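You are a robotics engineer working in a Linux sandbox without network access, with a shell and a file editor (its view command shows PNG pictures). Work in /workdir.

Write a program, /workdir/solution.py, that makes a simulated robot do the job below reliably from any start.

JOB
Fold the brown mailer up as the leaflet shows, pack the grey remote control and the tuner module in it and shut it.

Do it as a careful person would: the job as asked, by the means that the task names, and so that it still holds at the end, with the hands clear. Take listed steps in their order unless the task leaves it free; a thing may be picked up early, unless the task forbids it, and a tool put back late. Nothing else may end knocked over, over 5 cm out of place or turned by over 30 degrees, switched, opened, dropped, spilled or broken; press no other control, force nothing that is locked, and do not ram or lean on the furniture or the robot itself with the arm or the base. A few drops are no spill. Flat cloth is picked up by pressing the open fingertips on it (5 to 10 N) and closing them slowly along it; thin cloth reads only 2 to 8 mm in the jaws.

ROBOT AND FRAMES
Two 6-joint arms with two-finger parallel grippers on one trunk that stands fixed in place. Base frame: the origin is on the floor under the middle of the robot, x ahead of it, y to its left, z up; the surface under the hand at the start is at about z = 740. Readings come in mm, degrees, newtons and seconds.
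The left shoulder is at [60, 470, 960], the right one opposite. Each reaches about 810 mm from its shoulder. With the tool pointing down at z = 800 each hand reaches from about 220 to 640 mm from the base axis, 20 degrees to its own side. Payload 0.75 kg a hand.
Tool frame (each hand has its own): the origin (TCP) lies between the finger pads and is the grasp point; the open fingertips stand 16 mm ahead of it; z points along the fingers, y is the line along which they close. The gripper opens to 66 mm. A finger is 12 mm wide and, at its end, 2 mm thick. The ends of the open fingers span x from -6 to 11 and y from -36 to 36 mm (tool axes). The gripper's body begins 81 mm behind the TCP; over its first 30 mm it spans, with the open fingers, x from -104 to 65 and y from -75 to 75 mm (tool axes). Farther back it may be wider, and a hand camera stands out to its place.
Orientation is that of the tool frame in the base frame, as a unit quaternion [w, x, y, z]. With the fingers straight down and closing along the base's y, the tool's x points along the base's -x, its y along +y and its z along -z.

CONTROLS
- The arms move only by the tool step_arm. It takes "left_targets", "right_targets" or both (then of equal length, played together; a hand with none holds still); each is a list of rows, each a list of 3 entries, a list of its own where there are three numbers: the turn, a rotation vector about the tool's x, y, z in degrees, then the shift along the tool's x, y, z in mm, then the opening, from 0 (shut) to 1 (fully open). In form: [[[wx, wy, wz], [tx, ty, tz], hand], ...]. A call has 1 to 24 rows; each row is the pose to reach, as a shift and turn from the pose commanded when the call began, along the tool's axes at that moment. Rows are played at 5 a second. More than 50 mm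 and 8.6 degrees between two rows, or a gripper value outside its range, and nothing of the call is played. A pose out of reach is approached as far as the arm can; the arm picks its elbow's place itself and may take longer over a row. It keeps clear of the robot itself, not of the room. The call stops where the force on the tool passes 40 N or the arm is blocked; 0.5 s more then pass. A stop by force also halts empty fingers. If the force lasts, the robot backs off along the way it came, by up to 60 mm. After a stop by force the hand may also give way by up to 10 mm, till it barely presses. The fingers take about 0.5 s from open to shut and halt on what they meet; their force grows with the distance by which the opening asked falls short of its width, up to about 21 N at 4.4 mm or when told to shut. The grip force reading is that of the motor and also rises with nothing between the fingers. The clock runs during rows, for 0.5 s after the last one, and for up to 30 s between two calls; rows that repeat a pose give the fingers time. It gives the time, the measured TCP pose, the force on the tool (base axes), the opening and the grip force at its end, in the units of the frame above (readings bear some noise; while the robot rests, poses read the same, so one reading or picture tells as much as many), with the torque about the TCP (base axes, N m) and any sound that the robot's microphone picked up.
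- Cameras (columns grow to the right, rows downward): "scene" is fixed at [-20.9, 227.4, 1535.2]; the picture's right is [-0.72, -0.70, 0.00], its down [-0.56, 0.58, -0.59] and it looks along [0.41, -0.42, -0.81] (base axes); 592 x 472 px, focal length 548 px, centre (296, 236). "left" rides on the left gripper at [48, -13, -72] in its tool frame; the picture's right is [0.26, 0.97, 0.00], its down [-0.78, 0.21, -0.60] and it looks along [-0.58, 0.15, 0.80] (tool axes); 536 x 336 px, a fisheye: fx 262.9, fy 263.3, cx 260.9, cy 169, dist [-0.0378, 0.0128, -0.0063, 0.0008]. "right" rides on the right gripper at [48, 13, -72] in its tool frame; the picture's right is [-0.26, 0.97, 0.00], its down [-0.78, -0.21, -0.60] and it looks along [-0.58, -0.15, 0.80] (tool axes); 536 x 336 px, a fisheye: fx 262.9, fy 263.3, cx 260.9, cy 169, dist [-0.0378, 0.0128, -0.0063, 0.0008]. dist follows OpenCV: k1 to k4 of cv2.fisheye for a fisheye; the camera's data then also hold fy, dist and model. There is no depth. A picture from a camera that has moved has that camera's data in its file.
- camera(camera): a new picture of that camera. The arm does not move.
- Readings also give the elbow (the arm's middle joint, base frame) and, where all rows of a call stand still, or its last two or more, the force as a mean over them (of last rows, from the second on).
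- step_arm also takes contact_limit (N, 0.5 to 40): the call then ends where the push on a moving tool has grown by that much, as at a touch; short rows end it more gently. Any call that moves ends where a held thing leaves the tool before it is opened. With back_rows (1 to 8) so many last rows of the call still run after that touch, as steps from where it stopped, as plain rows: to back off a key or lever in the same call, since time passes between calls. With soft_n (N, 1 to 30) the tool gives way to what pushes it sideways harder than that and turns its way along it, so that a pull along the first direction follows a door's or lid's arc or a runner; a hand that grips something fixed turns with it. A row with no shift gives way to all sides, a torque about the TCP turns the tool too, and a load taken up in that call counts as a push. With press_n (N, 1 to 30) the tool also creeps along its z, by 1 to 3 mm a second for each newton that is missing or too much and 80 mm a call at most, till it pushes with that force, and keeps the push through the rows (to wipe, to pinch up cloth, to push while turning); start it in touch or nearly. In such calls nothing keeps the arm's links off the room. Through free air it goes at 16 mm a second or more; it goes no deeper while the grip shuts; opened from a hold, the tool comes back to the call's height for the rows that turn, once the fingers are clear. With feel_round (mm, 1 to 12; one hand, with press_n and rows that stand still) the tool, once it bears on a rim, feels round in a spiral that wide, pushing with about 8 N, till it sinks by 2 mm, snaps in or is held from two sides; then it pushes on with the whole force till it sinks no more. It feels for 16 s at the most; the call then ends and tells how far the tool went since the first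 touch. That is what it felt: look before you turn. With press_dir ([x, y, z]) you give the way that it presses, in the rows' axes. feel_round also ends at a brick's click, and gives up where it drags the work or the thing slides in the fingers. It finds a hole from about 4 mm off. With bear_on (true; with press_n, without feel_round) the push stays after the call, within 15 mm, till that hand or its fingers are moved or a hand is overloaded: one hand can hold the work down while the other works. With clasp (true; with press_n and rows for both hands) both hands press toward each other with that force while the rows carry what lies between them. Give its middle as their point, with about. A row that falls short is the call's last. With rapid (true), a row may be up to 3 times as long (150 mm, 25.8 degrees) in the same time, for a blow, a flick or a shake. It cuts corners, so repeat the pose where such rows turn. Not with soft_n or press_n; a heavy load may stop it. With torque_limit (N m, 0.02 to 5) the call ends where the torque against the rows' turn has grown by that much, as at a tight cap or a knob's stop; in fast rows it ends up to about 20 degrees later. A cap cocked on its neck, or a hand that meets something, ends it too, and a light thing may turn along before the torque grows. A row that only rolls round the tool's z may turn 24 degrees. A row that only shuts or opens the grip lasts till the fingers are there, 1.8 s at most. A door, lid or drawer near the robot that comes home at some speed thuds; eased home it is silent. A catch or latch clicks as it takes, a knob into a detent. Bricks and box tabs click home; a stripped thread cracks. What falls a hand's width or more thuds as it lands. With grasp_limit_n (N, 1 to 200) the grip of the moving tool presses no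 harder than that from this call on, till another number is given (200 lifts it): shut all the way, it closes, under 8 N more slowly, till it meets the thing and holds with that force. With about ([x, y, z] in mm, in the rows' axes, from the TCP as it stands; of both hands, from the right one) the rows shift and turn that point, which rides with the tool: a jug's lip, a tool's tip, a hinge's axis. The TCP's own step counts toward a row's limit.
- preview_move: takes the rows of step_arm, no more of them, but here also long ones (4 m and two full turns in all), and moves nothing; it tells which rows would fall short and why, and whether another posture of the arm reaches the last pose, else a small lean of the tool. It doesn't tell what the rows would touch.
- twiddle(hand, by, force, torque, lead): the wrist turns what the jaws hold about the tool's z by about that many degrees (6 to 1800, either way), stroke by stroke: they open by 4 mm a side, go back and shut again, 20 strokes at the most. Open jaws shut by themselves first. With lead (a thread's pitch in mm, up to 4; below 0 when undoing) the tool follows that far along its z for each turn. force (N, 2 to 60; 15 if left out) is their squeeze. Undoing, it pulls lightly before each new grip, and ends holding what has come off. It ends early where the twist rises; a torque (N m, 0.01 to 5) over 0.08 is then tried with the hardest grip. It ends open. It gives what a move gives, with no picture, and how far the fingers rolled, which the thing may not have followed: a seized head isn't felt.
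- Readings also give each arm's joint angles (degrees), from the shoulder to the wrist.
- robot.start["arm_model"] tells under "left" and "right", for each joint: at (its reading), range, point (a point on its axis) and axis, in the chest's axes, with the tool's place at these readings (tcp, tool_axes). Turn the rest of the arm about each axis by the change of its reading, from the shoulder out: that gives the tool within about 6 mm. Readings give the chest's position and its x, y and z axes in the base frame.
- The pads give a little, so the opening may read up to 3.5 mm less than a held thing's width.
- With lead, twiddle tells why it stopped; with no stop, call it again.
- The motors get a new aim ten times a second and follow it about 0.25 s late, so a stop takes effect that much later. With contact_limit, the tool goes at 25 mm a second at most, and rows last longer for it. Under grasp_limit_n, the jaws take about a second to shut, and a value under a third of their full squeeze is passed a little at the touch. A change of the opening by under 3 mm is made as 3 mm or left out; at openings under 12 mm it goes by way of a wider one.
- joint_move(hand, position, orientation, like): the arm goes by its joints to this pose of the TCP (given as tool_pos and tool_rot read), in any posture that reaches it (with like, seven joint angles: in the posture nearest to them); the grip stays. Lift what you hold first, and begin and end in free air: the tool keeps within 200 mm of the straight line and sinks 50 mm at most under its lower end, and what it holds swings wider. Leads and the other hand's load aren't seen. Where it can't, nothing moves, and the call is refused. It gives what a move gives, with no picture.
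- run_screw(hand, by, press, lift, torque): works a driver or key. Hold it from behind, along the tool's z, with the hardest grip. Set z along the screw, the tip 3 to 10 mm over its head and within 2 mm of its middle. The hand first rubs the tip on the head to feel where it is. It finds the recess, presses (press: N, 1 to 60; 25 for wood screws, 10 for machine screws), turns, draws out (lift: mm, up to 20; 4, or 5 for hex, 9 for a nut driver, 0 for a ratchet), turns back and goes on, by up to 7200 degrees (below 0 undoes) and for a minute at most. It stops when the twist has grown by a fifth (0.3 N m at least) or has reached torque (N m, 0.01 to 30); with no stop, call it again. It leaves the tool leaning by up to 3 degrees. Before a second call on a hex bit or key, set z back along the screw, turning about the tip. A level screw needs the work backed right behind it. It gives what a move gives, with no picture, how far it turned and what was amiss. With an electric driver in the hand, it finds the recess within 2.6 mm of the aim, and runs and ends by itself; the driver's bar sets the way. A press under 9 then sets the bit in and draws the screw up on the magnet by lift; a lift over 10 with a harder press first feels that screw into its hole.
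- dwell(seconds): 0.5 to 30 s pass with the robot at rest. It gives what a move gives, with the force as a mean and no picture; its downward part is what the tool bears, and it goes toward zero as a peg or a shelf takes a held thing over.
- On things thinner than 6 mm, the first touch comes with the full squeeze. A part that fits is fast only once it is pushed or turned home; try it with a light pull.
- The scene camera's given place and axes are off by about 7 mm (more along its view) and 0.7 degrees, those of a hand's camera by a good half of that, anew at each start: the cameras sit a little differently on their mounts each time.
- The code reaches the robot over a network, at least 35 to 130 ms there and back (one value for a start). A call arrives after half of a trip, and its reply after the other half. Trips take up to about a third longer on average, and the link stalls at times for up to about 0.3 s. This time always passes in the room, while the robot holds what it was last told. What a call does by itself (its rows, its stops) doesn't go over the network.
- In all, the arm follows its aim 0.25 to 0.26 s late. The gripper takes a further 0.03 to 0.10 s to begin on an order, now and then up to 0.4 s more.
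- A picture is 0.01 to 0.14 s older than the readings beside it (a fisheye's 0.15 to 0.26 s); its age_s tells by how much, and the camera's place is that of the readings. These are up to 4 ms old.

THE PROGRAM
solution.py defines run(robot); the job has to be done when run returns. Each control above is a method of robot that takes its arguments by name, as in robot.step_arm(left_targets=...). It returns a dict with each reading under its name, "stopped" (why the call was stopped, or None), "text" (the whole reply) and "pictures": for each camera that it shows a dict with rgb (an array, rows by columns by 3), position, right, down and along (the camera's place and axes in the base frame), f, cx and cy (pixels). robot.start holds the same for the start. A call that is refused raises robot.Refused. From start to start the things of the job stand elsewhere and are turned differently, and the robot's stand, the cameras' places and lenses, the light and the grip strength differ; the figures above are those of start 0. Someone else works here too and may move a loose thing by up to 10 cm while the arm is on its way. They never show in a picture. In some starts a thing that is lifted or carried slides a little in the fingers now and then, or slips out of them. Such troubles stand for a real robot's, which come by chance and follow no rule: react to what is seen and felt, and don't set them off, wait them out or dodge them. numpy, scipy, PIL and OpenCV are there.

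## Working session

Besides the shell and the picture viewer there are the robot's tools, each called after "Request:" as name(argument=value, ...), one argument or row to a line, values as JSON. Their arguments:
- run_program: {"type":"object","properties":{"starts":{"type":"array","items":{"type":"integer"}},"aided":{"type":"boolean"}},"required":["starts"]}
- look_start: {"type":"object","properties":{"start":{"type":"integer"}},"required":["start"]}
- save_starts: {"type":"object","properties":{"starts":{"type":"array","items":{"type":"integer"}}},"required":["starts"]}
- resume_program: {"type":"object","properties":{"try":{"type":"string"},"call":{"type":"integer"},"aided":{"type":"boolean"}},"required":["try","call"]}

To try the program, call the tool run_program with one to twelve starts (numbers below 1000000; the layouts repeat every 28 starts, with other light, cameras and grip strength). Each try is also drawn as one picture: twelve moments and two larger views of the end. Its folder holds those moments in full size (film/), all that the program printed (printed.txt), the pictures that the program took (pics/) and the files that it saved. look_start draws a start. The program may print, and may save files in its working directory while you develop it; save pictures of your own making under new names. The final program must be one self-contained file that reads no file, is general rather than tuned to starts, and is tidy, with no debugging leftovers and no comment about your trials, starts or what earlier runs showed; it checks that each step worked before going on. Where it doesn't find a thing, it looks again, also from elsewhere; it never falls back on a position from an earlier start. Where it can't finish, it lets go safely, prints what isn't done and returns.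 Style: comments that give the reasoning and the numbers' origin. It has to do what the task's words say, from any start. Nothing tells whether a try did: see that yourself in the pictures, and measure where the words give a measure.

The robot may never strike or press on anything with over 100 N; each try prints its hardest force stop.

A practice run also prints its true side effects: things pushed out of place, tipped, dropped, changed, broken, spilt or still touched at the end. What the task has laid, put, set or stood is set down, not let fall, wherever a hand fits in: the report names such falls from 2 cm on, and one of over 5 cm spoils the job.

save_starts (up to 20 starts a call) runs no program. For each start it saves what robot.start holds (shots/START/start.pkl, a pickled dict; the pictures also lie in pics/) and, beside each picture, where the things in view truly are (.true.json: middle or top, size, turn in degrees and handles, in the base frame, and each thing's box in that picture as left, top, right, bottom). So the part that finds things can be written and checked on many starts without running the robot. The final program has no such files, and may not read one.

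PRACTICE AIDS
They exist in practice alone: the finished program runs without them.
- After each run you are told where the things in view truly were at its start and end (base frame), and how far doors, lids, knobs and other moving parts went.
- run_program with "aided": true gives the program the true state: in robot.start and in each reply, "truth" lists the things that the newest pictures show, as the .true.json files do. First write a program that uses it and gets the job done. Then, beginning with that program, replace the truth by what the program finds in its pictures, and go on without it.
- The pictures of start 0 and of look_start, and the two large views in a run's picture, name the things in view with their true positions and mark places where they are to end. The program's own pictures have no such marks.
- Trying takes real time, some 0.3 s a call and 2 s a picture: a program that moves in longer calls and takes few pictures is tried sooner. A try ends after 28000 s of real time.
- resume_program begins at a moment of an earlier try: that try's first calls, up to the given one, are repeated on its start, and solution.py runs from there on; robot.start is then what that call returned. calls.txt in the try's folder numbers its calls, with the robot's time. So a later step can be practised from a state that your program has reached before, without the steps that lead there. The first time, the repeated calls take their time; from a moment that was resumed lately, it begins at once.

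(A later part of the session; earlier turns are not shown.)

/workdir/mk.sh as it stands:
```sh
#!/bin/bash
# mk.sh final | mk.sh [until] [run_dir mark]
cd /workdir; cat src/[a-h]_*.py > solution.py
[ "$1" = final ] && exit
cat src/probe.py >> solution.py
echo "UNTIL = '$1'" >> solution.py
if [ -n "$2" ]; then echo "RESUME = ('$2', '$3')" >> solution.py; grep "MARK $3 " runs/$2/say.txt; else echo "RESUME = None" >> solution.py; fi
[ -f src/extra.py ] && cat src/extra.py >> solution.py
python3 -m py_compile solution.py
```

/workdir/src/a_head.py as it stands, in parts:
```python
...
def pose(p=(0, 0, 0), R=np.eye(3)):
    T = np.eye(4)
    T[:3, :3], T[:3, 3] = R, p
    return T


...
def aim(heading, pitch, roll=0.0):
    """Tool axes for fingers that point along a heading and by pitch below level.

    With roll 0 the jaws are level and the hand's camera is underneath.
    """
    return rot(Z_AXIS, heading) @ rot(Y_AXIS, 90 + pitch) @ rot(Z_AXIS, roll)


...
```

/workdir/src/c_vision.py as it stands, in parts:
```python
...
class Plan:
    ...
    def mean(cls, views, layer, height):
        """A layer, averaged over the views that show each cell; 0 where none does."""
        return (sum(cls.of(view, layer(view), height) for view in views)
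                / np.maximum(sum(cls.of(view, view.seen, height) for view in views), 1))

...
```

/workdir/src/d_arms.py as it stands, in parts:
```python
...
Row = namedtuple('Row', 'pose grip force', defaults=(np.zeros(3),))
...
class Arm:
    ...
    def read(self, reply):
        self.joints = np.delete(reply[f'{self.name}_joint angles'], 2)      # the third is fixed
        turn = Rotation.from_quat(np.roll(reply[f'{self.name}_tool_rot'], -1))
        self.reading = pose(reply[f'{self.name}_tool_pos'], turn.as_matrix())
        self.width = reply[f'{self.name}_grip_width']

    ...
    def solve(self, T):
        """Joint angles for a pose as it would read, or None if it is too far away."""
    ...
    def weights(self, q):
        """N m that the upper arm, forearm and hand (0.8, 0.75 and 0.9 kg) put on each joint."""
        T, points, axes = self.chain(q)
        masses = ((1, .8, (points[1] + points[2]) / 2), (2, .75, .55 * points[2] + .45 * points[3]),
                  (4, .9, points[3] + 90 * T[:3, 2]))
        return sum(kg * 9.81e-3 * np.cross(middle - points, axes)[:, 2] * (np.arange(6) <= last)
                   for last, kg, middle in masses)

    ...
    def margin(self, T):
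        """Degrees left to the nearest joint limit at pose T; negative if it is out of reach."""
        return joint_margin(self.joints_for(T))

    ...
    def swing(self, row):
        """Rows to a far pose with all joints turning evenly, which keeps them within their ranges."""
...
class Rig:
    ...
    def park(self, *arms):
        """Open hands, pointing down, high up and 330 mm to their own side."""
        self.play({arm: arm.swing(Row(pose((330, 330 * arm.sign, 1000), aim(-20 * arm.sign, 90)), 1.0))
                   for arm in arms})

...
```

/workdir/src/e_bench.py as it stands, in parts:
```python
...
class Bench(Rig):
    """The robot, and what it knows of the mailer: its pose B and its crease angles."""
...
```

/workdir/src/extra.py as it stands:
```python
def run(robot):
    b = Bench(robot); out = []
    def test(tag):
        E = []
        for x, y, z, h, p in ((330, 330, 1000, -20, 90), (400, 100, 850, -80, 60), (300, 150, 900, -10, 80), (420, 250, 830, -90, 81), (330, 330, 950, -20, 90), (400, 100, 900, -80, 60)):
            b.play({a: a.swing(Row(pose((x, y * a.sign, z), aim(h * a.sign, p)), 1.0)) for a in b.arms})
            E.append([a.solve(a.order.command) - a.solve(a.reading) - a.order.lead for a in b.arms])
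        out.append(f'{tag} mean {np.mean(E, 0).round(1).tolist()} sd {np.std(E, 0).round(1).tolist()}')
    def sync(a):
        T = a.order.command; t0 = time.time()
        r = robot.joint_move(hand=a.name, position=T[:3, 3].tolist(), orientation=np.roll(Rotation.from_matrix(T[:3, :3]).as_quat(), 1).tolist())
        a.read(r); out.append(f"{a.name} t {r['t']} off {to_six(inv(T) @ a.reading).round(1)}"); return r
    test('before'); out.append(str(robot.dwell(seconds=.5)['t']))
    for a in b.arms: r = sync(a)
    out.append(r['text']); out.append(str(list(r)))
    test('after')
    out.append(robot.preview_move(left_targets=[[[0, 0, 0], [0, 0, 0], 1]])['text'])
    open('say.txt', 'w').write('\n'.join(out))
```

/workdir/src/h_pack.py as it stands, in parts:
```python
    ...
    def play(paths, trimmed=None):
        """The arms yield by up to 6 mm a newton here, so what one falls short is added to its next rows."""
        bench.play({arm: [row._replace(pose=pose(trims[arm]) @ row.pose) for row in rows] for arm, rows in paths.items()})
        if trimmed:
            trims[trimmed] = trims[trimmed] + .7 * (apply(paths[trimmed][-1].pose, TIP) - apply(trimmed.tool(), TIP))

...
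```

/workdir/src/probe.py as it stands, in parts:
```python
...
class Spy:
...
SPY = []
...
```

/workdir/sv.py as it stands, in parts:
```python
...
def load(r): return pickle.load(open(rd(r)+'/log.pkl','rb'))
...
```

```bash
cd /workdir && sed -i 's/    b = Bench(robot); out = \[\]/    s = Spy(robot); SPY[:] = [s]; b = Bench(s); out = []/' src/extra.py && ./mk.sh && cat rs.sh && cat dry2.py
```

```text
#!/bin/bash
# rs.sh N [grep pattern]: say.txt of the last N runs (headline lines only unless a pattern is given)
cd /workdir
for d in $(ls -d runs/* | tail -${1:-1}); do echo "== $d"; if [ -n "$2" ]; then grep -E "$2" $d/say.txt; else grep -vE '^#[0-9]+ \. ' $d/say.txt; fi | cut -c1-${W:-170}; done
"""dry2.py first_step B.x B.y yaw [leaf]: kinematic run of solution.py with clearances."""
import sys,pickle,os,inspect
import numpy as np
from scipy.spatial import cKDTree
exec(open('/workdir/solution.py').read())
def _box(x,y,z,step=7.):
    ax=[np.linspace(a,b,max(2,int((b-a)/step)+1)) for a,b in(x,y,z)]; G=np.stack(np.meshgrid(*ax,indexing='ij'),-1); m=np.zeros(G.shape[:3],bool)
    m[[0,-1]]=True; m[:,[0,-1]]=True; m[:,:,[0,-1]]=True; return G[m]
def _finger(z0,z1):
    out=[]
    for z in np.arange(z0,z1,-4.):
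        yi=np.interp(-z,[-16.5,50,74],[0,7,8]); yo=np.interp(-z,[-16.5,20,40,74],[2,20,25,26]); xa=np.interp(-z,[-16.5,42,56],[-3,-25,-19]); xb=np.interp(-z,[-16.5,42,56],[8,26,20])
        out.append(_box((xa,xb),(yi,yo),(z,z+.01),6.))
    return np.concatenate(out)
FT=_finger(16.5,-82)
BODY=np.concatenate([_box((-19,19),(-75,75),(-98,-81)),_box((-37,12),(-18,18),(-134,-87)),_box((-68,-37),(-12,12),(-134,-118)),
    apply(pose((-87,0,-117),rot((0,1,0),25)),_box((-23,23),(-22,22),(-13,13))),_box((-30,38),(-30,30),(-225,-134),12)])
def shape(a,g):
    cam=np.concatenate([_box((44,65),(-13*a.sign-13,-13*a.sign+13),(-92,-70)),_box((20,46),(-13*a.sign-6,-13*a.sign+6),(-90,-84))])
    return np.concatenate([(FT+[0,33*g,0])*[1,s,1] for s in(1,-1)]),np.concatenate([BODY,cam])
def poly_dist(P,poly):
    poly=np.array(poly,float); a=poly; e=np.roll(poly,-1,0)-a; d=P[:,None,:2]-a; t=np.clip((d*e).sum(-1)/(e*e).sum(-1),0,1)
    r=norm(d-t[...,None]*e,axis=-1).min(1)
    cr=((a[:,1]>P[:,None,1])!=((a+e)[:,1]>P[:,None,1]))&(d[...,0]<e[:,0]*d[...,1]/np.where(e[:,1]==0,1e-9,e[:,1]))
    return np.hypot(np.where(cr.sum(1)%2,0,r),P[:,2])-1.4
LEAF=float(os.environ.get('LEAF',640)); WIDE=float(os.environ.get('WIDE',300))
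class Refused(Exception): pass
class Fake:
    Refused=Refused
    def __init__(s,start):
        s.start=start; s.r=dict(start); s.arms={h:Arm(h,k,start) for h,k in(('left',1),('right',-1))}; s.T={h:a.reading for h,a in s.arms.items()}; s.rows=0; s.calls=0
    def step_arm(s,left_targets=None,right_targets=None,**k):
        s.calls+=1; s.rows+=len(left_targets or right_targets)
        for h,rows in(('left',left_targets),('right',right_targets)):
            if rows is None: continue
            assert len(rows)<=24; prev=np.eye(4)
            for w,t,g in rows:
                D=pose(t,from_rotvec(w)); d,a=gap(prev,D); prev=D; assert d<=50 and a<=8.6 and 0<=g<=1,(d,a,g)
                q=s.arms[h].solve(s.T[h]@D); assert joint_margin(q)>0,('limit',q)
            s.T[h]=T=s.T[h]@D; s.r=dict(s.r); s.r[h+'_tool_pos']=T[:3,3].tolist(); s.r[h+'_tool_rot']=np.roll(Rotation.from_matrix(T[:3,:3]).as_quat(),1).tolist(); s.r[h+'_joint angles']=np.insert(q,2,0).tolist(); s.r[h+'_grip_width']=66*g if g else 40
        return s.r
    def check(s,b,orders,who):
        free=any(f.function in('travel','park','scan_table') for f in inspect.stack(0)[:6]); n=len(next(iter(orders.values()))); worst={}; F=panel_frames(b.angles)
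        def low(k,v): worst[k]=min(worst.get(k,1e9),v)
        for i in sorted({*range(0,n,2),n-1}):
            rows={a:orders[a][i].row if a in orders else a.row for a in b.arms}; W={a:[apply(r.pose,p) for p in shape(a,r.grip)] for a,r in rows.items()}
            for a in orders:
                h=a.name[0]; P=np.concatenate(W[a]); Q=P[abs(P[:,1])<200]
                if len(Q): low(h+'leaf',((LEAF-Q[:,0])*.866+(Q[:,2]-740)*.5).min()-10)
                low(h+'deck',np.hypot(np.maximum(P[:,0]-185,0),np.maximum(P[:,2]-833,0)).min()-8); low(h+'table',W[a][1][:,2].min()-765)
                Q=P[P[:,2]<860]
                if len(Q) and h=='l': low('wide',WIDE-Q[:,1].max())
                low(h+'joint',joint_margin(orders[a][i].joints)-8)
                if b.B is not None:
                  for name in PANELS:
                    Q=apply(inv(b.B@F[name]),P if free else W[a][1]); Q=Q[abs(Q[:,2])<15]
                    if len(Q): low(h+('~' if free else 'body ')+short(name),poly_dist(Q,PANELS[name][3]).min()-(10 if free else 4))
            low('hands',cKDTree(np.concatenate(W[b.left])).query(np.concatenate(W[b.right])[::2],distance_upper_bound=60)[0].min()-15)
        bad=' '.join(f'{k}:{v:.0f}' for k,v in worst.items() if v<0)
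        if bad: print('  ',who,[f.function for f in inspect.stack(0) if f.function in [x.__name__ for x in STEPS]],bad)
    def prepare(s,b,names,first):
        b.B=on_table(*map(float,sys.argv[2:5])); b.goal=b.B; b.angles['back']=12.*(names.index(sys.argv[1])>4); b.room=LEAF
        k=names.index(sys.argv[1]); A=b.angles; b.left_edge=float(os.environ.get('EDGE',280))
        if k>names.index('prepare_right'): A.update({n:86. for n in A if 'ear' in n}); A.update({n:20. for n in A if 'inner' in n})
        if k>names.index('raise_lid'): A.update(front=88.,back=88.)
        for side in('left','right'):
            if k>names.index('lock_'+side): A.update({n:90. for n in A if n.startswith(side) and 'wing' not in n})
        if k>names.index('crease_right'): A.update({'tuck':54.,'right wing':91.})
        if k>names.index('crease_left'): A.update({'left wing':91.})
        b.goods={'tuner module':on_table(500,230,50),'remote control':on_table(420,-370,80)}; b.park(*b.arms)
        return names.index(sys.argv[1])
Bench.look=lambda b,arm=None:None
Bench.measure=lambda *a:True
def _sight(b,arm,sights):
    for x,y,z,hd,p,r in sights:
        R=arm.mirror@aim(hd,p,r)@arm.mirror; T=max([pose(b.B[:3,3]+arm.mirror@(x,y+k,z)-R@TIP,R) for k in(0,40,80,120)],key=lambda T:min(arm.margin(T),10))
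        b.travel(arm,Row(T,1.))
    b.park(arm); return True
Bench.sight_blank=_sight; Bench.find_blank=lambda b:None
class Good: share=1
locate_goods=lambda b,*a:scan_table(b)
find_block=lambda v,size,*a:(1,SPY[1].goods['tuner module' if size[0]==40 else 'remote control'])
fit_block=lambda v,T,size:(T,Good)
XS=[16,-21,-33,-18,25,25]
def find_inside(b,v,name,r): return XS.pop(0)
def clear_table(b): return on_table(min(WORK_X,LEAF-END_X-8),-10,0)
_roll=roll_side
def roll_side(b,arm): _roll(b,arm); b.clicks=2
_init=Bench.__init__
def _i(b,r): _init(b,r); SPY.append(b)
Bench.__init__=_i
RESUME=None; UNTIL=os.environ.get('UNTIL','')
if __name__=='__main__':
    os.makedirs('/tmp/dry',exist_ok=True); os.chdir('/tmp/dry'); f=Fake(pickle.load(open('/workdir/shots/%s/start.pkl'%os.environ.get('S',10),'rb'))); run(f); print(f.calls,'calls',f.rows/5+f.calls*.6,'s')
```

Request:
run_program(
  starts=[1],
  aided=true,
)

```text
start 1: the program ran to its end; ended at 43 s after 16 calls; force stops 0; side effects: none; picture: runs/088_start1/film.png
truly, at the start (base frame, mm): brown mailer middle [330.0, 71.0, 741.0], turned -116.0 degrees; grey remote control middle [354.0, -310.0, 749.0], turned -173.0 degrees; brown mailer inside top [333.0, 69.0, 743.0], turned -116.0 degrees; tuner module middle [609.0, 355.0, 748.0], turned -167.0 degrees; lens brush middle [325.0, 527.0, 789.0], turned -90.0 degrees; caddy middle [430.0, 683.0, 754.0], turned -90.0 degrees; air blower middle [400.0, 527.0, 796.0], turned -90.0 degrees; brown mailer right outer wall middle [275.0, -41.0, 741.0], turned to -0.0 degrees (shut 90.0, open 0.0); brown mailer right wall top middle [260.0, -71.0, 741.0], turned to 0.0 degrees (shut 90.0, open 0.0); brown mailer right inner wall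 middle [246.0, -101.0, 741.0], turned to 0.0 degrees (shut 90.0, open 0.0); brown mailer right back ear middle [356.0, -70.0, 741.0], turned to 0.0 degrees (shut 90.0, open 0.0); brown mailer right front ear middle [202.0, 5.0, 741.0], turned to -0.0 degrees (shut 90.0, open 0.0); swab tube middle [475.0, 527.0, 785.0], turned -90.0 degrees; brown mailer back wall middle [408.0, 32.0, 741.0], turned to -0.0 degrees (shut 90.0, open 0.0); brown mailer right lid wing middle [439.0, -100.0, 741.0], turned to 0.0 degrees (shut 90.0, open 0.0); brown mailer front wall middle [252.0, 109.0, 741.0], turned to 0.0 degrees (shut 90.0, open 0.0)
truly, at the end (base frame, mm): brown mailer middle [330.0, 71.0, 741.0], turned -116.0 degrees; grey remote control middle [354.0, -310.0, 749.0], turned -173.0 degrees; brown mailer inside top [333.0, 69.0, 743.0], turned -116.0 degrees; tuner module middle [609.0, 355.0, 748.0], turned -167.0 degrees; brown mailer right lid wing middle [439.0, -100.0, 741.0], turned to 0.0 degrees (shut 90.0, open 0.0); brown mailer right back ear middle [356.0, -70.0, 741.0], turned to 0.0 degrees (shut 90.0, open 0.0); brown mailer left back ear middle [457.0, 136.0, 741.0], turned to 0.0 degrees (shut 90.0, open 0.0); brown mailer back wall middle [408.0, 32.0, 741.0], turned to -0.0 degrees (shut 90.0, open 0.0); brown mailer left outer wall middle [385.0, 182.0, 741.0], turned to -0.0 degrees (shut 90.0, open 0.0); brown mailer left wall top middle [399.0, 212.0, 741.0], turned to 0.0 degrees (shut 90.0, open 0.0); brown mailer lid middle [485.0, -6.0, 741.0], turned to -0.0 degrees (shut 90.0, open 0.0); brown mailer right outer wall middle [275.0, -41.0, 741.0], turned to -0.0 degrees (shut 90.0, open 0.0); brown mailer right wall top middle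 [260.0, -71.0, 741.0], turned to 0.0 degrees (shut 90.0, open 0.0); brown mailer left lid wing middle [531.0, 88.0, 741.0], turned to 0.0 degrees (shut 90.0, open 0.0); brown mailer left inner wall middle [414.0, 242.0, 741.0], turned to 0.0 degrees (shut 90.0, open 0.0); brown mailer right inner wall middle [246.0, -101.0, 741.0], turned to 0.0 degrees (shut 90.0, open 0.0)
truly, parts that move: brown mailer right outer wall turns from 90 (shut) to 0 (open) degrees: -0 at the start, -0 to -0 on the way, -0 at the end; brown mailer right wall top turns from 90 (shut) to 0 (open) degrees: 0 at the start, 0 to 0 on the way, 0 at the end; brown mailer right inner wall turns from 90 (shut) to 0 (open) degrees: 0 at the start, 0 to 0 on the way, 0 at the end; brown mailer right back ear turns from 90 (shut) to 0 (open) degrees: 0 at the start, 0 to 0 on the way, 0 at the end; brown mailer right front ear turns from 90 (shut) to 0 (open) degrees: -0 at the start, -0 to -0 on the way, -0 at the end; brown mailer back wall turns from 90 (shut) to 0 (open) degrees: -0 at the start, -0 to -0 on the way, -0 at the end; brown mailer right lid wing turns from 90 (shut) to 0 (open) degrees: 0 at the start, 0 to 0 on the way, 0 at the end; brown mailer front wall turns from 90 (shut) to 0 (open) degrees: 0 at the start, 0 to 0 on the way, 0 at the end
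```

```bash
cd /workdir && cat runs/088_start1/say.txt
```

```text
before mean [[-0.2, -0.5, -0.6, 1.3, 0.2, -0.6], [0.1, 0.0, -0.3, -0.7, 0.1, 0.5]] sd [[0.3, 0.4, 0.2, 0.3, 0.2, 0.1], [0.3, 0.1, 0.2, 0.3, 0.3, 0.3]]
21.3
left t 22.2 off [ 7.8 -2.7  4.6  0.6  1.1 -0.2]
right t 23.0 off [ 5.5  0.9  2.9 -0.2  0.8  0.2]
t: 23.0
left_tool_pos: [396.9, 101.0, 889.4]
left_tool_rot: [0.188, 0.623, 0.741, -0.165]
left_ft_force: [-4.9, 3.4, -0.1]
left_torque: [-0.04, -0.19, 0.02]
left_grip_width: 66.0
left_grasp_force: 0.1
left_joint angles: [40.3, 21.4, 0.0, 99.4, 29.3, 40.3, -59.3]
left_elbow: [186.0, 362.9, 1217.9]
right_tool_pos: [398.8, -100.4, 891.9]
right_tool_rot: [0.191, -0.622, 0.741, 0.164]
right_ft_force: [-2.7, -2.9, 0.3]
right_torque: [0.08, -0.08, -0.09]
right_grip_width: 66.0
right_grasp_force: 0.0
right_joint angles: [40.2, 21.3, 0.0, 99.1, 29.3, 40.3, -59.1]
right_elbow: [184.9, -364.0, 1218.0]
chest position: [0.0, 0.0, 960.1]
chest axes: [[1.0, 0.0, 0.0], [0.0, 1.0, 0.0], [0.0, 0.0, 1.0]]
['stopped', 'text', 't', 'left_tool_pos', 'left_tool_rot', 'left_ft_force', 'left_torque', 'left_grip_width', 'left_grasp_force', 'left_joint angles', 'left_elbow', 'right_tool_pos', 'right_tool_rot', 'right_ft_force', 'right_torque', 'right_grip_width', 'right_grasp_force', 'right_joint angles', 'right_elbow', 'chest position', 'chest axes', 'truth', 'pictures']
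after mean [[-0.0, -0.7, -0.4, 0.1, -0.1, -0.1], [-0.0, -0.7, -0.5, 0.1, 0.1, -0.0]] sd [[0.2, 0.2, 0.2, 0.2, 0.2, 0.2], [0.2, 0.1, 0.1, 0.2, 0.1, 0.3]]
every row is in reach
```

```bash
cd /workdir && cat > src/extra.py <<'E'
def run(robot):
    s = Spy(robot); SPY[:] = [s]; b = Bench(s); out = []; rng = np.random.default_rng(1)
    def sync(a):
        T = a.order.command
        r = robot.joint_move(hand=a.name, position=T[:3, 3].tolist(), orientation=np.roll(Rotation.from_matrix(T[:3, :3]).as_quat(), 1).tolist())
        a.read(r)
    b.park(*b.arms)
    for a in b.arms: sync(a)
    n = 0
    while n < 40:
        x, y, z, h, p, r = rng.uniform((280, 120, 900, -110, 30, -100), (500, 330, 1000, 10, 95, 100))
        rows = {a: Row(pose((x, y * a.sign, z), a.mirror @ aim(h, p, r) @ a.mirror), 1.0) for a in b.arms}
        if b.left.margin(rows[b.left].pose) < 10: continue
        n += 1
        b.play({a: a.swing(rows[a]) + [rows[a]] * (n % 2) for a in b.arms})
        for a in b.arms: out.append((a.name, a.order.joints, a.order.lead, a.solve(a.order.command), a.solve(a.reading), a.weights(a.order.joints), n % 2))
    pickle.dump(out, open('sag.pkl', 'wb'))
E
./mk.sh
```

```text
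(no output)
```

Request:
run_program(
  starts=[1,25,3],
)

```text
start 1: the program ran to its end; ended at 172 s after 51 calls; force stops 0; side effects: none; picture: runs/089_start1/film.png
truly, at the start (base frame, mm): brown mailer middle [330.0, 71.0, 741.0], turned -116.0 degrees; grey remote control middle [354.0, -310.0, 749.0], turned -173.0 degrees; brown mailer inside top [333.0, 69.0, 743.0], turned -116.0 degrees; tuner module middle [609.0, 355.0, 748.0], turned -167.0 degrees; lens brush middle [325.0, 527.0, 789.0], turned -90.0 degrees; caddy middle [430.0, 683.0, 754.0], turned -90.0 degrees; air blower middle [400.0, 527.0, 796.0], turned -90.0 degrees; brown mailer right outer wall middle [275.0, -41.0, 741.0], turned to -0.0 degrees (shut 90.0, open 0.0); brown mailer right wall top middle [260.0, -71.0, 741.0], turned to 0.0 degrees (shut 90.0, open 0.0); brown mailer right inner wall middle [246.0, -101.0, 741.0], turned to 0.0 degrees (shut 90.0, open 0.0); brown mailer right back ear middle [356.0, -70.0, 741.0], turned to 0.0 degrees (shut 90.0, open 0.0); brown mailer right front ear middle [202.0, 5.0, 741.0], turned to -0.0 degrees (shut 90.0, open 0.0); swab tube middle [475.0, 527.0, 785.0], turned -90.0 degrees; brown mailer back wall middle [408.0, 32.0, 741.0], turned to -0.0 degrees (shut 90.0, open 0.0); brown mailer right lid wing middle [439.0, -100.0, 741.0], turned to 0.0 degrees (shut 90.0, open 0.0); brown mailer front wall middle [252.0, 109.0, 741.0], turned to 0.0 degrees (shut 90.0, open 0.0)
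truly, at the end (base frame, mm): brown mailer middle [330.0, 71.0, 741.0], turned -116.0 degrees; grey remote control middle [354.0, -310.0, 749.0], turned -173.0 degrees; brown mailer inside top [333.0, 69.0, 743.0], turned -116.0 degrees; tuner module middle [609.0, 355.0, 748.0], turned -167.0 degrees; brown mailer left back ear middle [457.0, 136.0, 741.0], turned to 0.0 degrees (shut 90.0, open 0.0); brown mailer right lid wing middle [439.0, -100.0, 741.0], turned to 0.0 degrees (shut 90.0, open 0.0); brown mailer left outer wall middle [385.0, 182.0, 741.0], turned to -0.0 degrees (shut 90.0, open 0.0); brown mailer left lid wing middle [531.0, 88.0, 741.0], turned to 0.0 degrees (shut 90.0, open 0.0); brown mailer left wall top middle [399.0, 212.0, 741.0], turned to 0.0 degrees (shut 90.0, open 0.0); brown mailer back wall middle [408.0, 32.0, 741.0], turned to -0.0 degrees (shut 90.0, open 0.0); brown mailer left inner wall middle [414.0, 242.0, 741.0], turned to 0.0 degrees (shut 90.0, open 0.0); brown mailer right back ear middle [356.0, -70.0, 741.0], turned to 0.0 degrees (shut 90.0, open 0.0); brown mailer lid middle [485.0, -6.0, 741.0], turned to -0.0 degrees (shut 90.0, open 0.0); brown mailer tuck flap middle [558.0, -42.0, 741.0], turned to -0.0 degrees (shut 90.0, open 0.0); brown mailer left front ear middle [304.0, 211.0, 741.0], turned to -0.0 degrees (shut 90.0, open 0.0); brown mailer front wall middle [252.0, 109.0, 741.0], turned to 0.0 degrees (shut 90.0, open 0.0)
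truly, parts that move: brown mailer right outer wall turns from 90 (shut) to 0 (open) degrees: -0 at the start, -0 to -0 on the way, -0 at the end; brown mailer right wall top turns from 90 (shut) to 0 (open) degrees: 0 at the start, 0 to 0 on the way, 0 at the end; brown mailer right inner wall turns from 90 (shut) to 0 (open) degrees: 0 at the start, 0 to 0 on the way, 0 at the end; brown mailer right back ear turns from 90 (shut) to 0 (open) degrees: 0 at the start, 0 to 0 on the way, 0 at the end; brown mailer right front ear turns from 90 (shut) to 0 (open) degrees: -0 at the start, -0 to -0 on the way, -0 at the end; brown mailer back wall turns from 90 (shut) to 0 (open) degrees: -0 at the start, -0 to -0 on the way, -0 at the end; brown mailer right lid wing turns from 90 (shut) to 0 (open) degrees: 0 at the start, 0 to 0 on the way, 0 at the end; brown mailer front wall turns from 90 (shut) to 0 (open) degrees: 0 at the start, 0 to 0 on the way, 0 at the end

start 25: the program ran to its end; ended at 167 s after 51 calls; force stops 0; side effects: none; picture: runs/089_start25/film.png
truly, at the start (base frame, mm): brown mailer middle [335.0, -102.0, 741.0], turned -50.0 degrees; grey remote control middle [503.0, -306.0, 749.0], turned 152.0 degrees; brown mailer inside top [338.0, -99.0, 743.0], turned -50.0 degrees; tuner module middle [361.0, 227.0, 748.0], turned 34.0 degrees; brown mailer left back ear middle [328.0, 41.0, 741.0], turned to 0.0 degrees (shut 90.0, open 0.0); brown mailer left lid wing middle [402.0, 89.0, 741.0], turned to 0.0 degrees (shut 90.0, open 0.0); brown mailer back wall middle [402.0, -46.0, 741.0], turned to -0.0 degrees (shut 90.0, open 0.0); brown mailer left outer wall middle [256.0, -6.0, 741.0], turned to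 -0.0 degrees (shut 90.0, open 0.0); brown mailer lid middle [468.0, 8.0, 741.0], turned to -0.0 degrees (shut 90.0, open 0.0); brown mailer left wall top middle [234.0, 20.0, 741.0], turned to 0.0 degrees (shut 90.0, open 0.0); brown mailer right front ear middle [342.0, -245.0, 741.0], turned to -0.0 degrees (shut 90.0, open 0.0); brown mailer left inner wall middle [213.0, 46.0, 741.0], turned to 0.0 degrees (shut 90.0, open 0.0); brown mailer right inner wall middle [456.0, -249.0, 741.0], turned to 0.0 degrees (shut 90.0, open 0.0); brown mailer right wall top middle [435.0, -223.0, 741.0], turned to 0.0 degrees (shut 90.0, open 0.0); brown mailer right outer wall middle [414.0, -197.0, 741.0], turned to -0.0 degrees (shut 90.0, open 0.0); brown mailer tuck flap middle [531.0, 60.0, 741.0], turned to -0.0 degrees (shut 90.0, open 0.0)
truly, at the end (base frame, mm): brown mailer middle [335.0, -102.0, 741.0], turned -50.0 degrees; grey remote control middle [503.0, -306.0, 749.0], turned 152.0 degrees; brown mailer inside top [338.0, -99.0, 743.0], turned -50.0 degrees; tuner module middle [361.0, 227.0, 748.0], turned 34.0 degrees; brown mailer right back ear middle [474.0, -136.0, 741.0], turned to 0.0 degrees (shut 90.0, open 0.0); brown mailer right outer wall middle [414.0, -197.0, 741.0], turned to -0.0 degrees (shut 90.0, open 0.0); brown mailer left lid wing middle [402.0, 89.0, 741.0], turned to 0.0 degrees (shut 90.0, open 0.0); brown mailer right wall top middle [435.0, -223.0, 741.0], turned to 0.0 degrees (shut 90.0, open 0.0); brown mailer right lid wing middle [535.0, -72.0, 741.0], turned to 0.0 degrees (shut 90.0, open 0.0); brown mailer tuck flap middle [531.0, 60.0, 741.0], turned to -0.0 degrees (shut 90.0, open 0.0); brown mailer back wall middle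 [402.0, -46.0, 741.0], turned to -0.0 degrees (shut 90.0, open 0.0); brown mailer right inner wall middle [456.0, -249.0, 741.0], turned to 0.0 degrees (shut 90.0, open 0.0); brown mailer lid middle [468.0, 8.0, 741.0], turned to -0.0 degrees (shut 90.0, open 0.0); brown mailer right front ear middle [342.0, -245.0, 741.0], turned to -0.0 degrees (shut 90.0, open 0.0); brown mailer left back ear middle [328.0, 41.0, 741.0], turned to 0.0 degrees (shut 90.0, open 0.0); brown mailer front wall middle [268.0, -157.0, 741.0], turned to 0.0 degrees (shut 90.0, open 0.0)
truly, parts that move: brown mailer left back ear turns from 90 (shut) to 0 (open) degrees: 0 at the start, 0 to 0 on the way, 0 at the end; brown mailer left lid wing turns from 90 (shut) to 0 (open) degrees: 0 at the start, 0 to 0 on the way, 0 at the end; brown mailer back wall turns from 90 (shut) to 0 (open) degrees: -0 at the start, -0 to -0 on the way, -0 at the end; brown mailer left outer wall turns from 90 (shut) to 0 (open) degrees: -0 at the start, -0 to -0 on the way, -0 at the end; brown mailer lid turns from 90 (shut) to 0 (open) degrees: -0 at the start, -0 to -0 on the way, -0 at the end; brown mailer left wall top turns from 90 (shut) to 0 (open) degrees: 0 at the start, 0 to 0 on the way, 0 at the end; brown mailer right front ear turns from 90 (shut) to 0 (open) degrees: -0 at the start, -0 to -0 on the way, -0 at the end; brown mailer left inner wall turns from 90 (shut) to 0 (open) degrees: 0 at the start, 0 to 0 on the way, 0 at the end

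start 3: the program ran to its end; ended at 167 s after 51 calls; force stops 0; side effects: none; picture: runs/089_start3/film.png
truly, at the start (base frame, mm): brown mailer middle [341.0, 79.0, 741.0], turned -105.0 degrees; grey remote control middle [311.0, -274.0, 749.0], turned -155.0 degrees; brown mailer inside top [345.0, 78.0, 743.0], turned -105.0 degrees; tuner module middle [520.0, 322.0, 748.0], turned 24.0 degrees; brown mailer right back ear middle [393.0, -54.0, 741.0], turned to 0.0 degrees (shut 90.0, open 0.0); brown mailer right lid wing middle [481.0, -67.0, 741.0], turned to 0.0 degrees (shut 90.0, open 0.0); brown mailer right inner wall middle [291.0, -105.0, 741.0], turned to 0.0 degrees (shut 90.0, open 0.0); brown mailer right wall top middle [300.0, -73.0, 741.0], turned to 0.0 degrees (shut 90.0, open 0.0); brown mailer right outer wall middle [308.0, -40.0, 741.0], turned to -0.0 degrees (shut 90.0, open 0.0); brown mailer left wall top middle [383.0, 232.0, 741.0], turned to 0.0 degrees (shut 90.0, open 0.0); brown mailer left inner wall middle [392.0, 264.0, 741.0], turned to 0.0 degrees (shut 90.0, open 0.0); brown mailer left outer wall middle [374.0, 199.0, 741.0], turned to -0.0 degrees (shut 90.0, open 0.0); brown mailer left front ear middle [289.0, 213.0, 741.0], turned to -0.0 degrees (shut 90.0, open 0.0); brown mailer back wall middle [425.0, 56.0, 741.0], turned to -0.0 degrees (shut 90.0, open 0.0); brown mailer lid middle [508.0, 34.0, 741.0], turned to -0.0 degrees (shut 90.0, open 0.0); brown mailer right front ear middle [228.0, -9.0, 741.0], turned to -0.0 degrees (shut 90.0, open 0.0)
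truly, at the end (base frame, mm): brown mailer middle [341.0, 79.0, 741.0], turned -105.0 degrees; grey remote control middle [311.0, -274.0, 749.0], turned -155.0 degrees; brown mailer inside top [345.0, 78.0, 743.0], turned -105.0 degrees; tuner module middle [520.0, 322.0, 748.0], turned 24.0 degrees; brown mailer left back ear middle [454.0, 168.0, 741.0], turned to 0.0 degrees (shut 90.0, open 0.0); brown mailer right lid wing middle [481.0, -67.0, 741.0], turned to 0.0 degrees (shut 90.0, open 0.0); brown mailer left lid wing middle [536.0, 134.0, 741.0], turned to 0.0 degrees (shut 90.0, open 0.0); brown mailer back wall middle [425.0, 56.0, 741.0], turned to -0.0 degrees (shut 90.0, open 0.0); brown mailer right back ear middle [393.0, -54.0, 741.0], turned to 0.0 degrees (shut 90.0, open 0.0); brown mailer lid middle [508.0, 34.0, 741.0], turned to -0.0 degrees (shut 90.0, open 0.0); brown mailer left outer wall middle [374.0, 199.0, 741.0], turned to -0.0 degrees (shut 90.0, open 0.0); brown mailer left wall top middle [383.0, 232.0, 741.0], turned to 0.0 degrees (shut 90.0, open 0.0); brown mailer left inner wall middle [392.0, 264.0, 741.0], turned to 0.0 degrees (shut 90.0, open 0.0); brown mailer right wall top middle [300.0, -73.0, 741.0], turned to 0.0 degrees (shut 90.0, open 0.0); brown mailer right inner wall middle [291.0, -105.0, 741.0], turned to 0.0 degrees (shut 90.0, open 0.0); brown mailer tuck flap middle [586.0, 12.0, 741.0], turned to -0.0 degrees (shut 90.0, open 0.0)
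truly, parts that move: brown mailer right back ear turns from 90 (shut) to 0 (open) degrees: 0 at the start, 0 to 0 on the way, 0 at the end; brown mailer right lid wing turns from 90 (shut) to 0 (open) degrees: 0 at the start, 0 to 0 on the way, 0 at the end; brown mailer right inner wall turns from 90 (shut) to 0 (open) degrees: 0 at the start, 0 to 0 on the way, 0 at the end; brown mailer right wall top turns from 90 (shut) to 0 (open) degrees: 0 at the start, 0 to 0 on the way, 0 at the end; brown mailer right outer wall turns from 90 (shut) to 0 (open) degrees: -0 at the start, -0 to -0 on the way, -0 at the end; brown mailer left wall top turns from 90 (shut) to 0 (open) degrees: 0 at the start, 0 to 0 on the way, 0 at the end; brown mailer left inner wall turns from 90 (shut) to 0 (open) degrees: 0 at the start, 0 to 0 on the way, 0 at the end; brown mailer left outer wall turns from 90 (shut) to 0 (open) degrees: -0 at the start, -0 to -0 on the way, -0 at the end
```

```bash
cd /workdir && cat > sag.py <<'E'
import pickle,glob,numpy as np
np.set_printoptions(precision=3,suppress=True,linewidth=200)
LAG=np.array([.22,.6,.35,.15,.25,.15])
for d in sorted(glob.glob('runs/089*')):
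    D=pickle.load(open(d+'/sag.pkl','rb'))
    for arm in('left','right'):
        R=[x for x in D if x[0]==arm]; q,lead,cmd,rd,w,wait=[np.array([x[i] for x in R]) for i in range(1,7)]
        print(d,arm)
        for j in range(6):
            m=abs(lead[:,j])>.99*LAG[j]; y=(cmd-rd)[m,j]; s=np.sign(lead[m,j])
            A=np.c_[s,w[m,j],np.ones(m.sum()),s*abs(w[m,j])]
            o=''
            for cols in([0,1],[0,2],[0,1,2],[0,1,3]):
                c=np.linalg.lstsq(A[:,cols],y,rcond=None)[0]; o+=f' | {c} {np.std(y-A[:,cols]@c):.2f}'
            print(' j',j+1,m.sum(),f'w {w[:,j].mean():.2f}+-{w[:,j].std():.2f}',o)
E
python3 sag.py
```

```text
runs/089_start1 left
 j 1 40 w 0.00+-0.00  | [0.083 0.   ] 0.09 | [ 0.085 -0.018] 0.09 | [ 0.085  0.    -0.018] 0.09 | [0.083 0.    0.   ] 0.09
 j 2 40 w 5.14+-1.60  | [ 0.593 -0.129] 0.14 | [ 0.471 -0.645] 0.22 | [ 0.592 -0.128 -0.005] 0.14 | [ 0.268 -0.142  0.068] 0.12
 j 3 40 w 3.48+-0.25  | [ 0.431 -0.146] 0.18 | [ 0.449 -0.506] 0.17 | [ 0.445 -0.034 -0.388] 0.17 | [-0.117 -0.14   0.159] 0.17
 j 4 40 w -0.05+-0.23  | [ 0.172 -0.401] 0.28 | [0.228 0.081] 0.28 | [ 0.182 -0.313  0.068] 0.28 | [0.088 0.136 0.874] 0.27
 j 5 40 w 0.08+-0.17  | [ 0.204 -0.278] 0.19 | [ 0.202 -0.036] 0.20 | [ 0.204 -0.241 -0.016] 0.19 | [ 0.225 -0.258 -0.144] 0.19
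 j 6 40 w 0.00+-0.00  | [0.218 0.   ] 0.35 | [ 0.218 -0.091] 0.35 | [ 0.218  0.    -0.091] 0.35 | [0.218 0.    0.   ] 0.35
runs/089_start1 right
 j 1 40 w 0.00+-0.00  | [0.117 0.   ] 0.15 | [ 0.122 -0.046] 0.15 | [ 0.122  0.    -0.046] 0.15 | [0.117 0.    0.   ] 0.15
 j 2 40 w 5.14+-1.60  | [ 0.616 -0.131] 0.17 | [ 0.493 -0.669] 0.20 | [ 0.578 -0.089 -0.225] 0.16 | [ 0.167 -0.149  0.093] 0.12
 j 3 40 w 3.48+-0.25  | [ 0.435 -0.146] 0.18 | [ 0.453 -0.508] 0.18 | [ 0.454  0.004 -0.523] 0.18 | [-0.75  -0.134  0.343] 0.17
 j 4 40 w -0.05+-0.23  | [ 0.161 -0.766] 0.32 | [0.27  0.095] 0.34 | [ 0.17  -0.68   0.066] 0.32 | [ 0.074 -0.209  0.906] 0.32
 j 5 40 w 0.08+-0.17  | [ 0.217 -0.159] 0.18 | [0.213 0.037] 0.18 | [ 0.215 -0.296  0.061] 0.18 | [ 0.267 -0.113 -0.334] 0.18
 j 6 40 w 0.00+-0.00  | [0.288 0.   ] 0.37 | [ 0.288 -0.118] 0.37 | [ 0.288  0.    -0.118] 0.37 | [0.288 0.    0.   ] 0.37
runs/089_start25 left
 j 1 40 w 0.00+-0.00  | [0.109 0.   ] 0.15 | [ 0.111 -0.02 ] 0.15 | [ 0.111  0.    -0.02 ] 0.15 | [0.109 0.    0.   ] 0.15
 j 2 40 w 5.14+-1.60  | [ 0.684 -0.145] 0.21 | [ 0.55  -0.748] 0.22 | [ 0.621 -0.075 -0.374] 0.19 | [ 0.273 -0.161  0.085] 0.18
 j 3 40 w 3.48+-0.25  | [ 0.556 -0.127] 0.24 | [ 0.573 -0.436] 0.24 | [ 0.54  -0.251  0.432] 0.24 | [ 0.278 -0.124  0.08 ] 0.24
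 j 4 40 w -0.05+-0.23  | [ 0.199 -0.993] 0.34 | [ 0.347 -0.001] 0.39 | [ 0.192 -1.053 -0.046] 0.34 | [ 0.179 -0.865  0.209] 0.34
 j 5 40 w 0.08+-0.17  | [ 0.215 -0.276] 0.23 | [ 0.213 -0.029] 0.23 | [ 0.215 -0.257 -0.008] 0.23 | [ 0.231 -0.261 -0.108] 0.23
 j 6 40 w 0.00+-0.00  | [0.217 0.   ] 0.43 | [ 0.217 -0.018] 0.43 | [ 0.217  0.    -0.018] 0.43 | [0.217 0.    0.   ] 0.43
runs/089_start25 right
 j 1 40 w 0.00+-0.00  | [0.127 0.   ] 0.17 | [ 0.134 -0.073] 0.17 | [ 0.134  0.    -0.073] 0.17 | [0.127 0.    0.   ] 0.17
 j 2 40 w 5.14+-1.60  | [ 0.598 -0.122] 0.24 | [ 0.481 -0.599] 0.31 | [ 0.622 -0.148  0.144] 0.24 | [ 0.063 -0.143  0.111] 0.20
 j 3 40 w 3.48+-0.25  | [ 0.517 -0.146] 0.24 | [ 0.535 -0.507] 0.24 | [ 0.527 -0.065 -0.28 ] 0.24 | [-0.817 -0.133  0.386] 0.23
 j 4 40 w -0.05+-0.23  | [ 0.252 -0.716] 0.39 | [0.349 0.197] 0.40 | [ 0.278 -0.485  0.177] 0.39 | [ 0.247 -0.681  0.055] 0.39
 j 5 40 w 0.08+-0.17  | [ 0.243 -0.432] 0.26 | [ 0.24  -0.028] 0.27 | [ 0.243 -0.449  0.008] 0.26 | [ 0.273 -0.405 -0.194] 0.26
 j 6 40 w 0.00+-0.00  | [0.365 0.   ] 0.36 | [ 0.365 -0.218] 0.36 | [ 0.365  0.    -0.218] 0.36 | [0.365 0.    0.   ] 0.36
runs/089_start3 left
 j 1 40 w 0.00+-0.00  | [0.097 0.   ] 0.23 | [ 0.102 -0.045] 0.23 | [ 0.102  0.    -0.045] 0.23 | [0.097 0.    0.   ] 0.23
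 j 2 40 w 5.14+-1.60  | [ 0.565 -0.128] 0.26 | [ 0.445 -0.647] 0.29 | [ 0.544 -0.105 -0.124] 0.26 | [-0.115 -0.155  0.141] 0.19
 j 3 40 w 3.48+-0.25  | [ 0.359 -0.142] 0.29 | [ 0.377 -0.494] 0.29 | [ 0.391  0.112 -0.883] 0.29 | [ 0.088 -0.139  0.078] 0.29
 j 4 40 w -0.05+-0.23  | [ 0.296 -0.825] 0.37 | [0.414 0.087] 0.39 | [ 0.303 -0.753  0.055] 0.37 | [ 0.317 -0.962 -0.223] 0.37
 j 5 40 w 0.08+-0.17  | [ 0.223 -0.45 ] 0.27 | [ 0.219 -0.019] 0.28 | [ 0.222 -0.494  0.02 ] 0.27 | [ 0.236 -0.438 -0.084] 0.27
 j 6 40 w 0.00+-0.00  | [0.22 0.  ] 0.55 | [ 0.22  -0.088] 0.55 | [ 0.22   0.    -0.088] 0.55 | [0.22 0.   0.  ] 0.55
runs/089_start3 right
 j 1 40 w 0.00+-0.00  | [0.145 0.   ] 0.18 | [ 0.152 -0.073] 0.18 | [ 0.152  0.    -0.073] 0.18 | [0.145 0.    0.   ] 0.18
 j 2 40 w 5.14+-1.60  | [ 0.605 -0.118] 0.21 | [ 0.495 -0.608] 0.22 | [ 0.558 -0.066 -0.279] 0.20 | [ 0.399 -0.126  0.043] 0.21
 j 3 40 w 3.48+-0.25  | [ 0.412 -0.171] 0.30 | [ 0.434 -0.591] 0.30 | [ 0.423 -0.083 -0.305] 0.30 | [ 0.734 -0.174 -0.093] 0.30
 j 4 40 w -0.05+-0.23  | [ 0.211 -0.501] 0.29 | [0.285 0.013] 0.30 | [ 0.21  -0.513 -0.009] 0.29 | [ 0.193 -0.383  0.193] 0.29
 j 5 40 w 0.08+-0.17  | [ 0.236 -0.491] 0.30 | [0.229 0.025] 0.32 | [ 0.234 -0.666  0.078] 0.30 | [ 0.348 -0.388 -0.737] 0.30
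 j 6 40 w 0.00+-0.00  | [0.188 0.   ] 0.31 | [ 0.188 -0.05 ] 0.31 | [ 0.188  0.    -0.05 ] 0.31 | [0.188 0.    0.   ] 0.31
```

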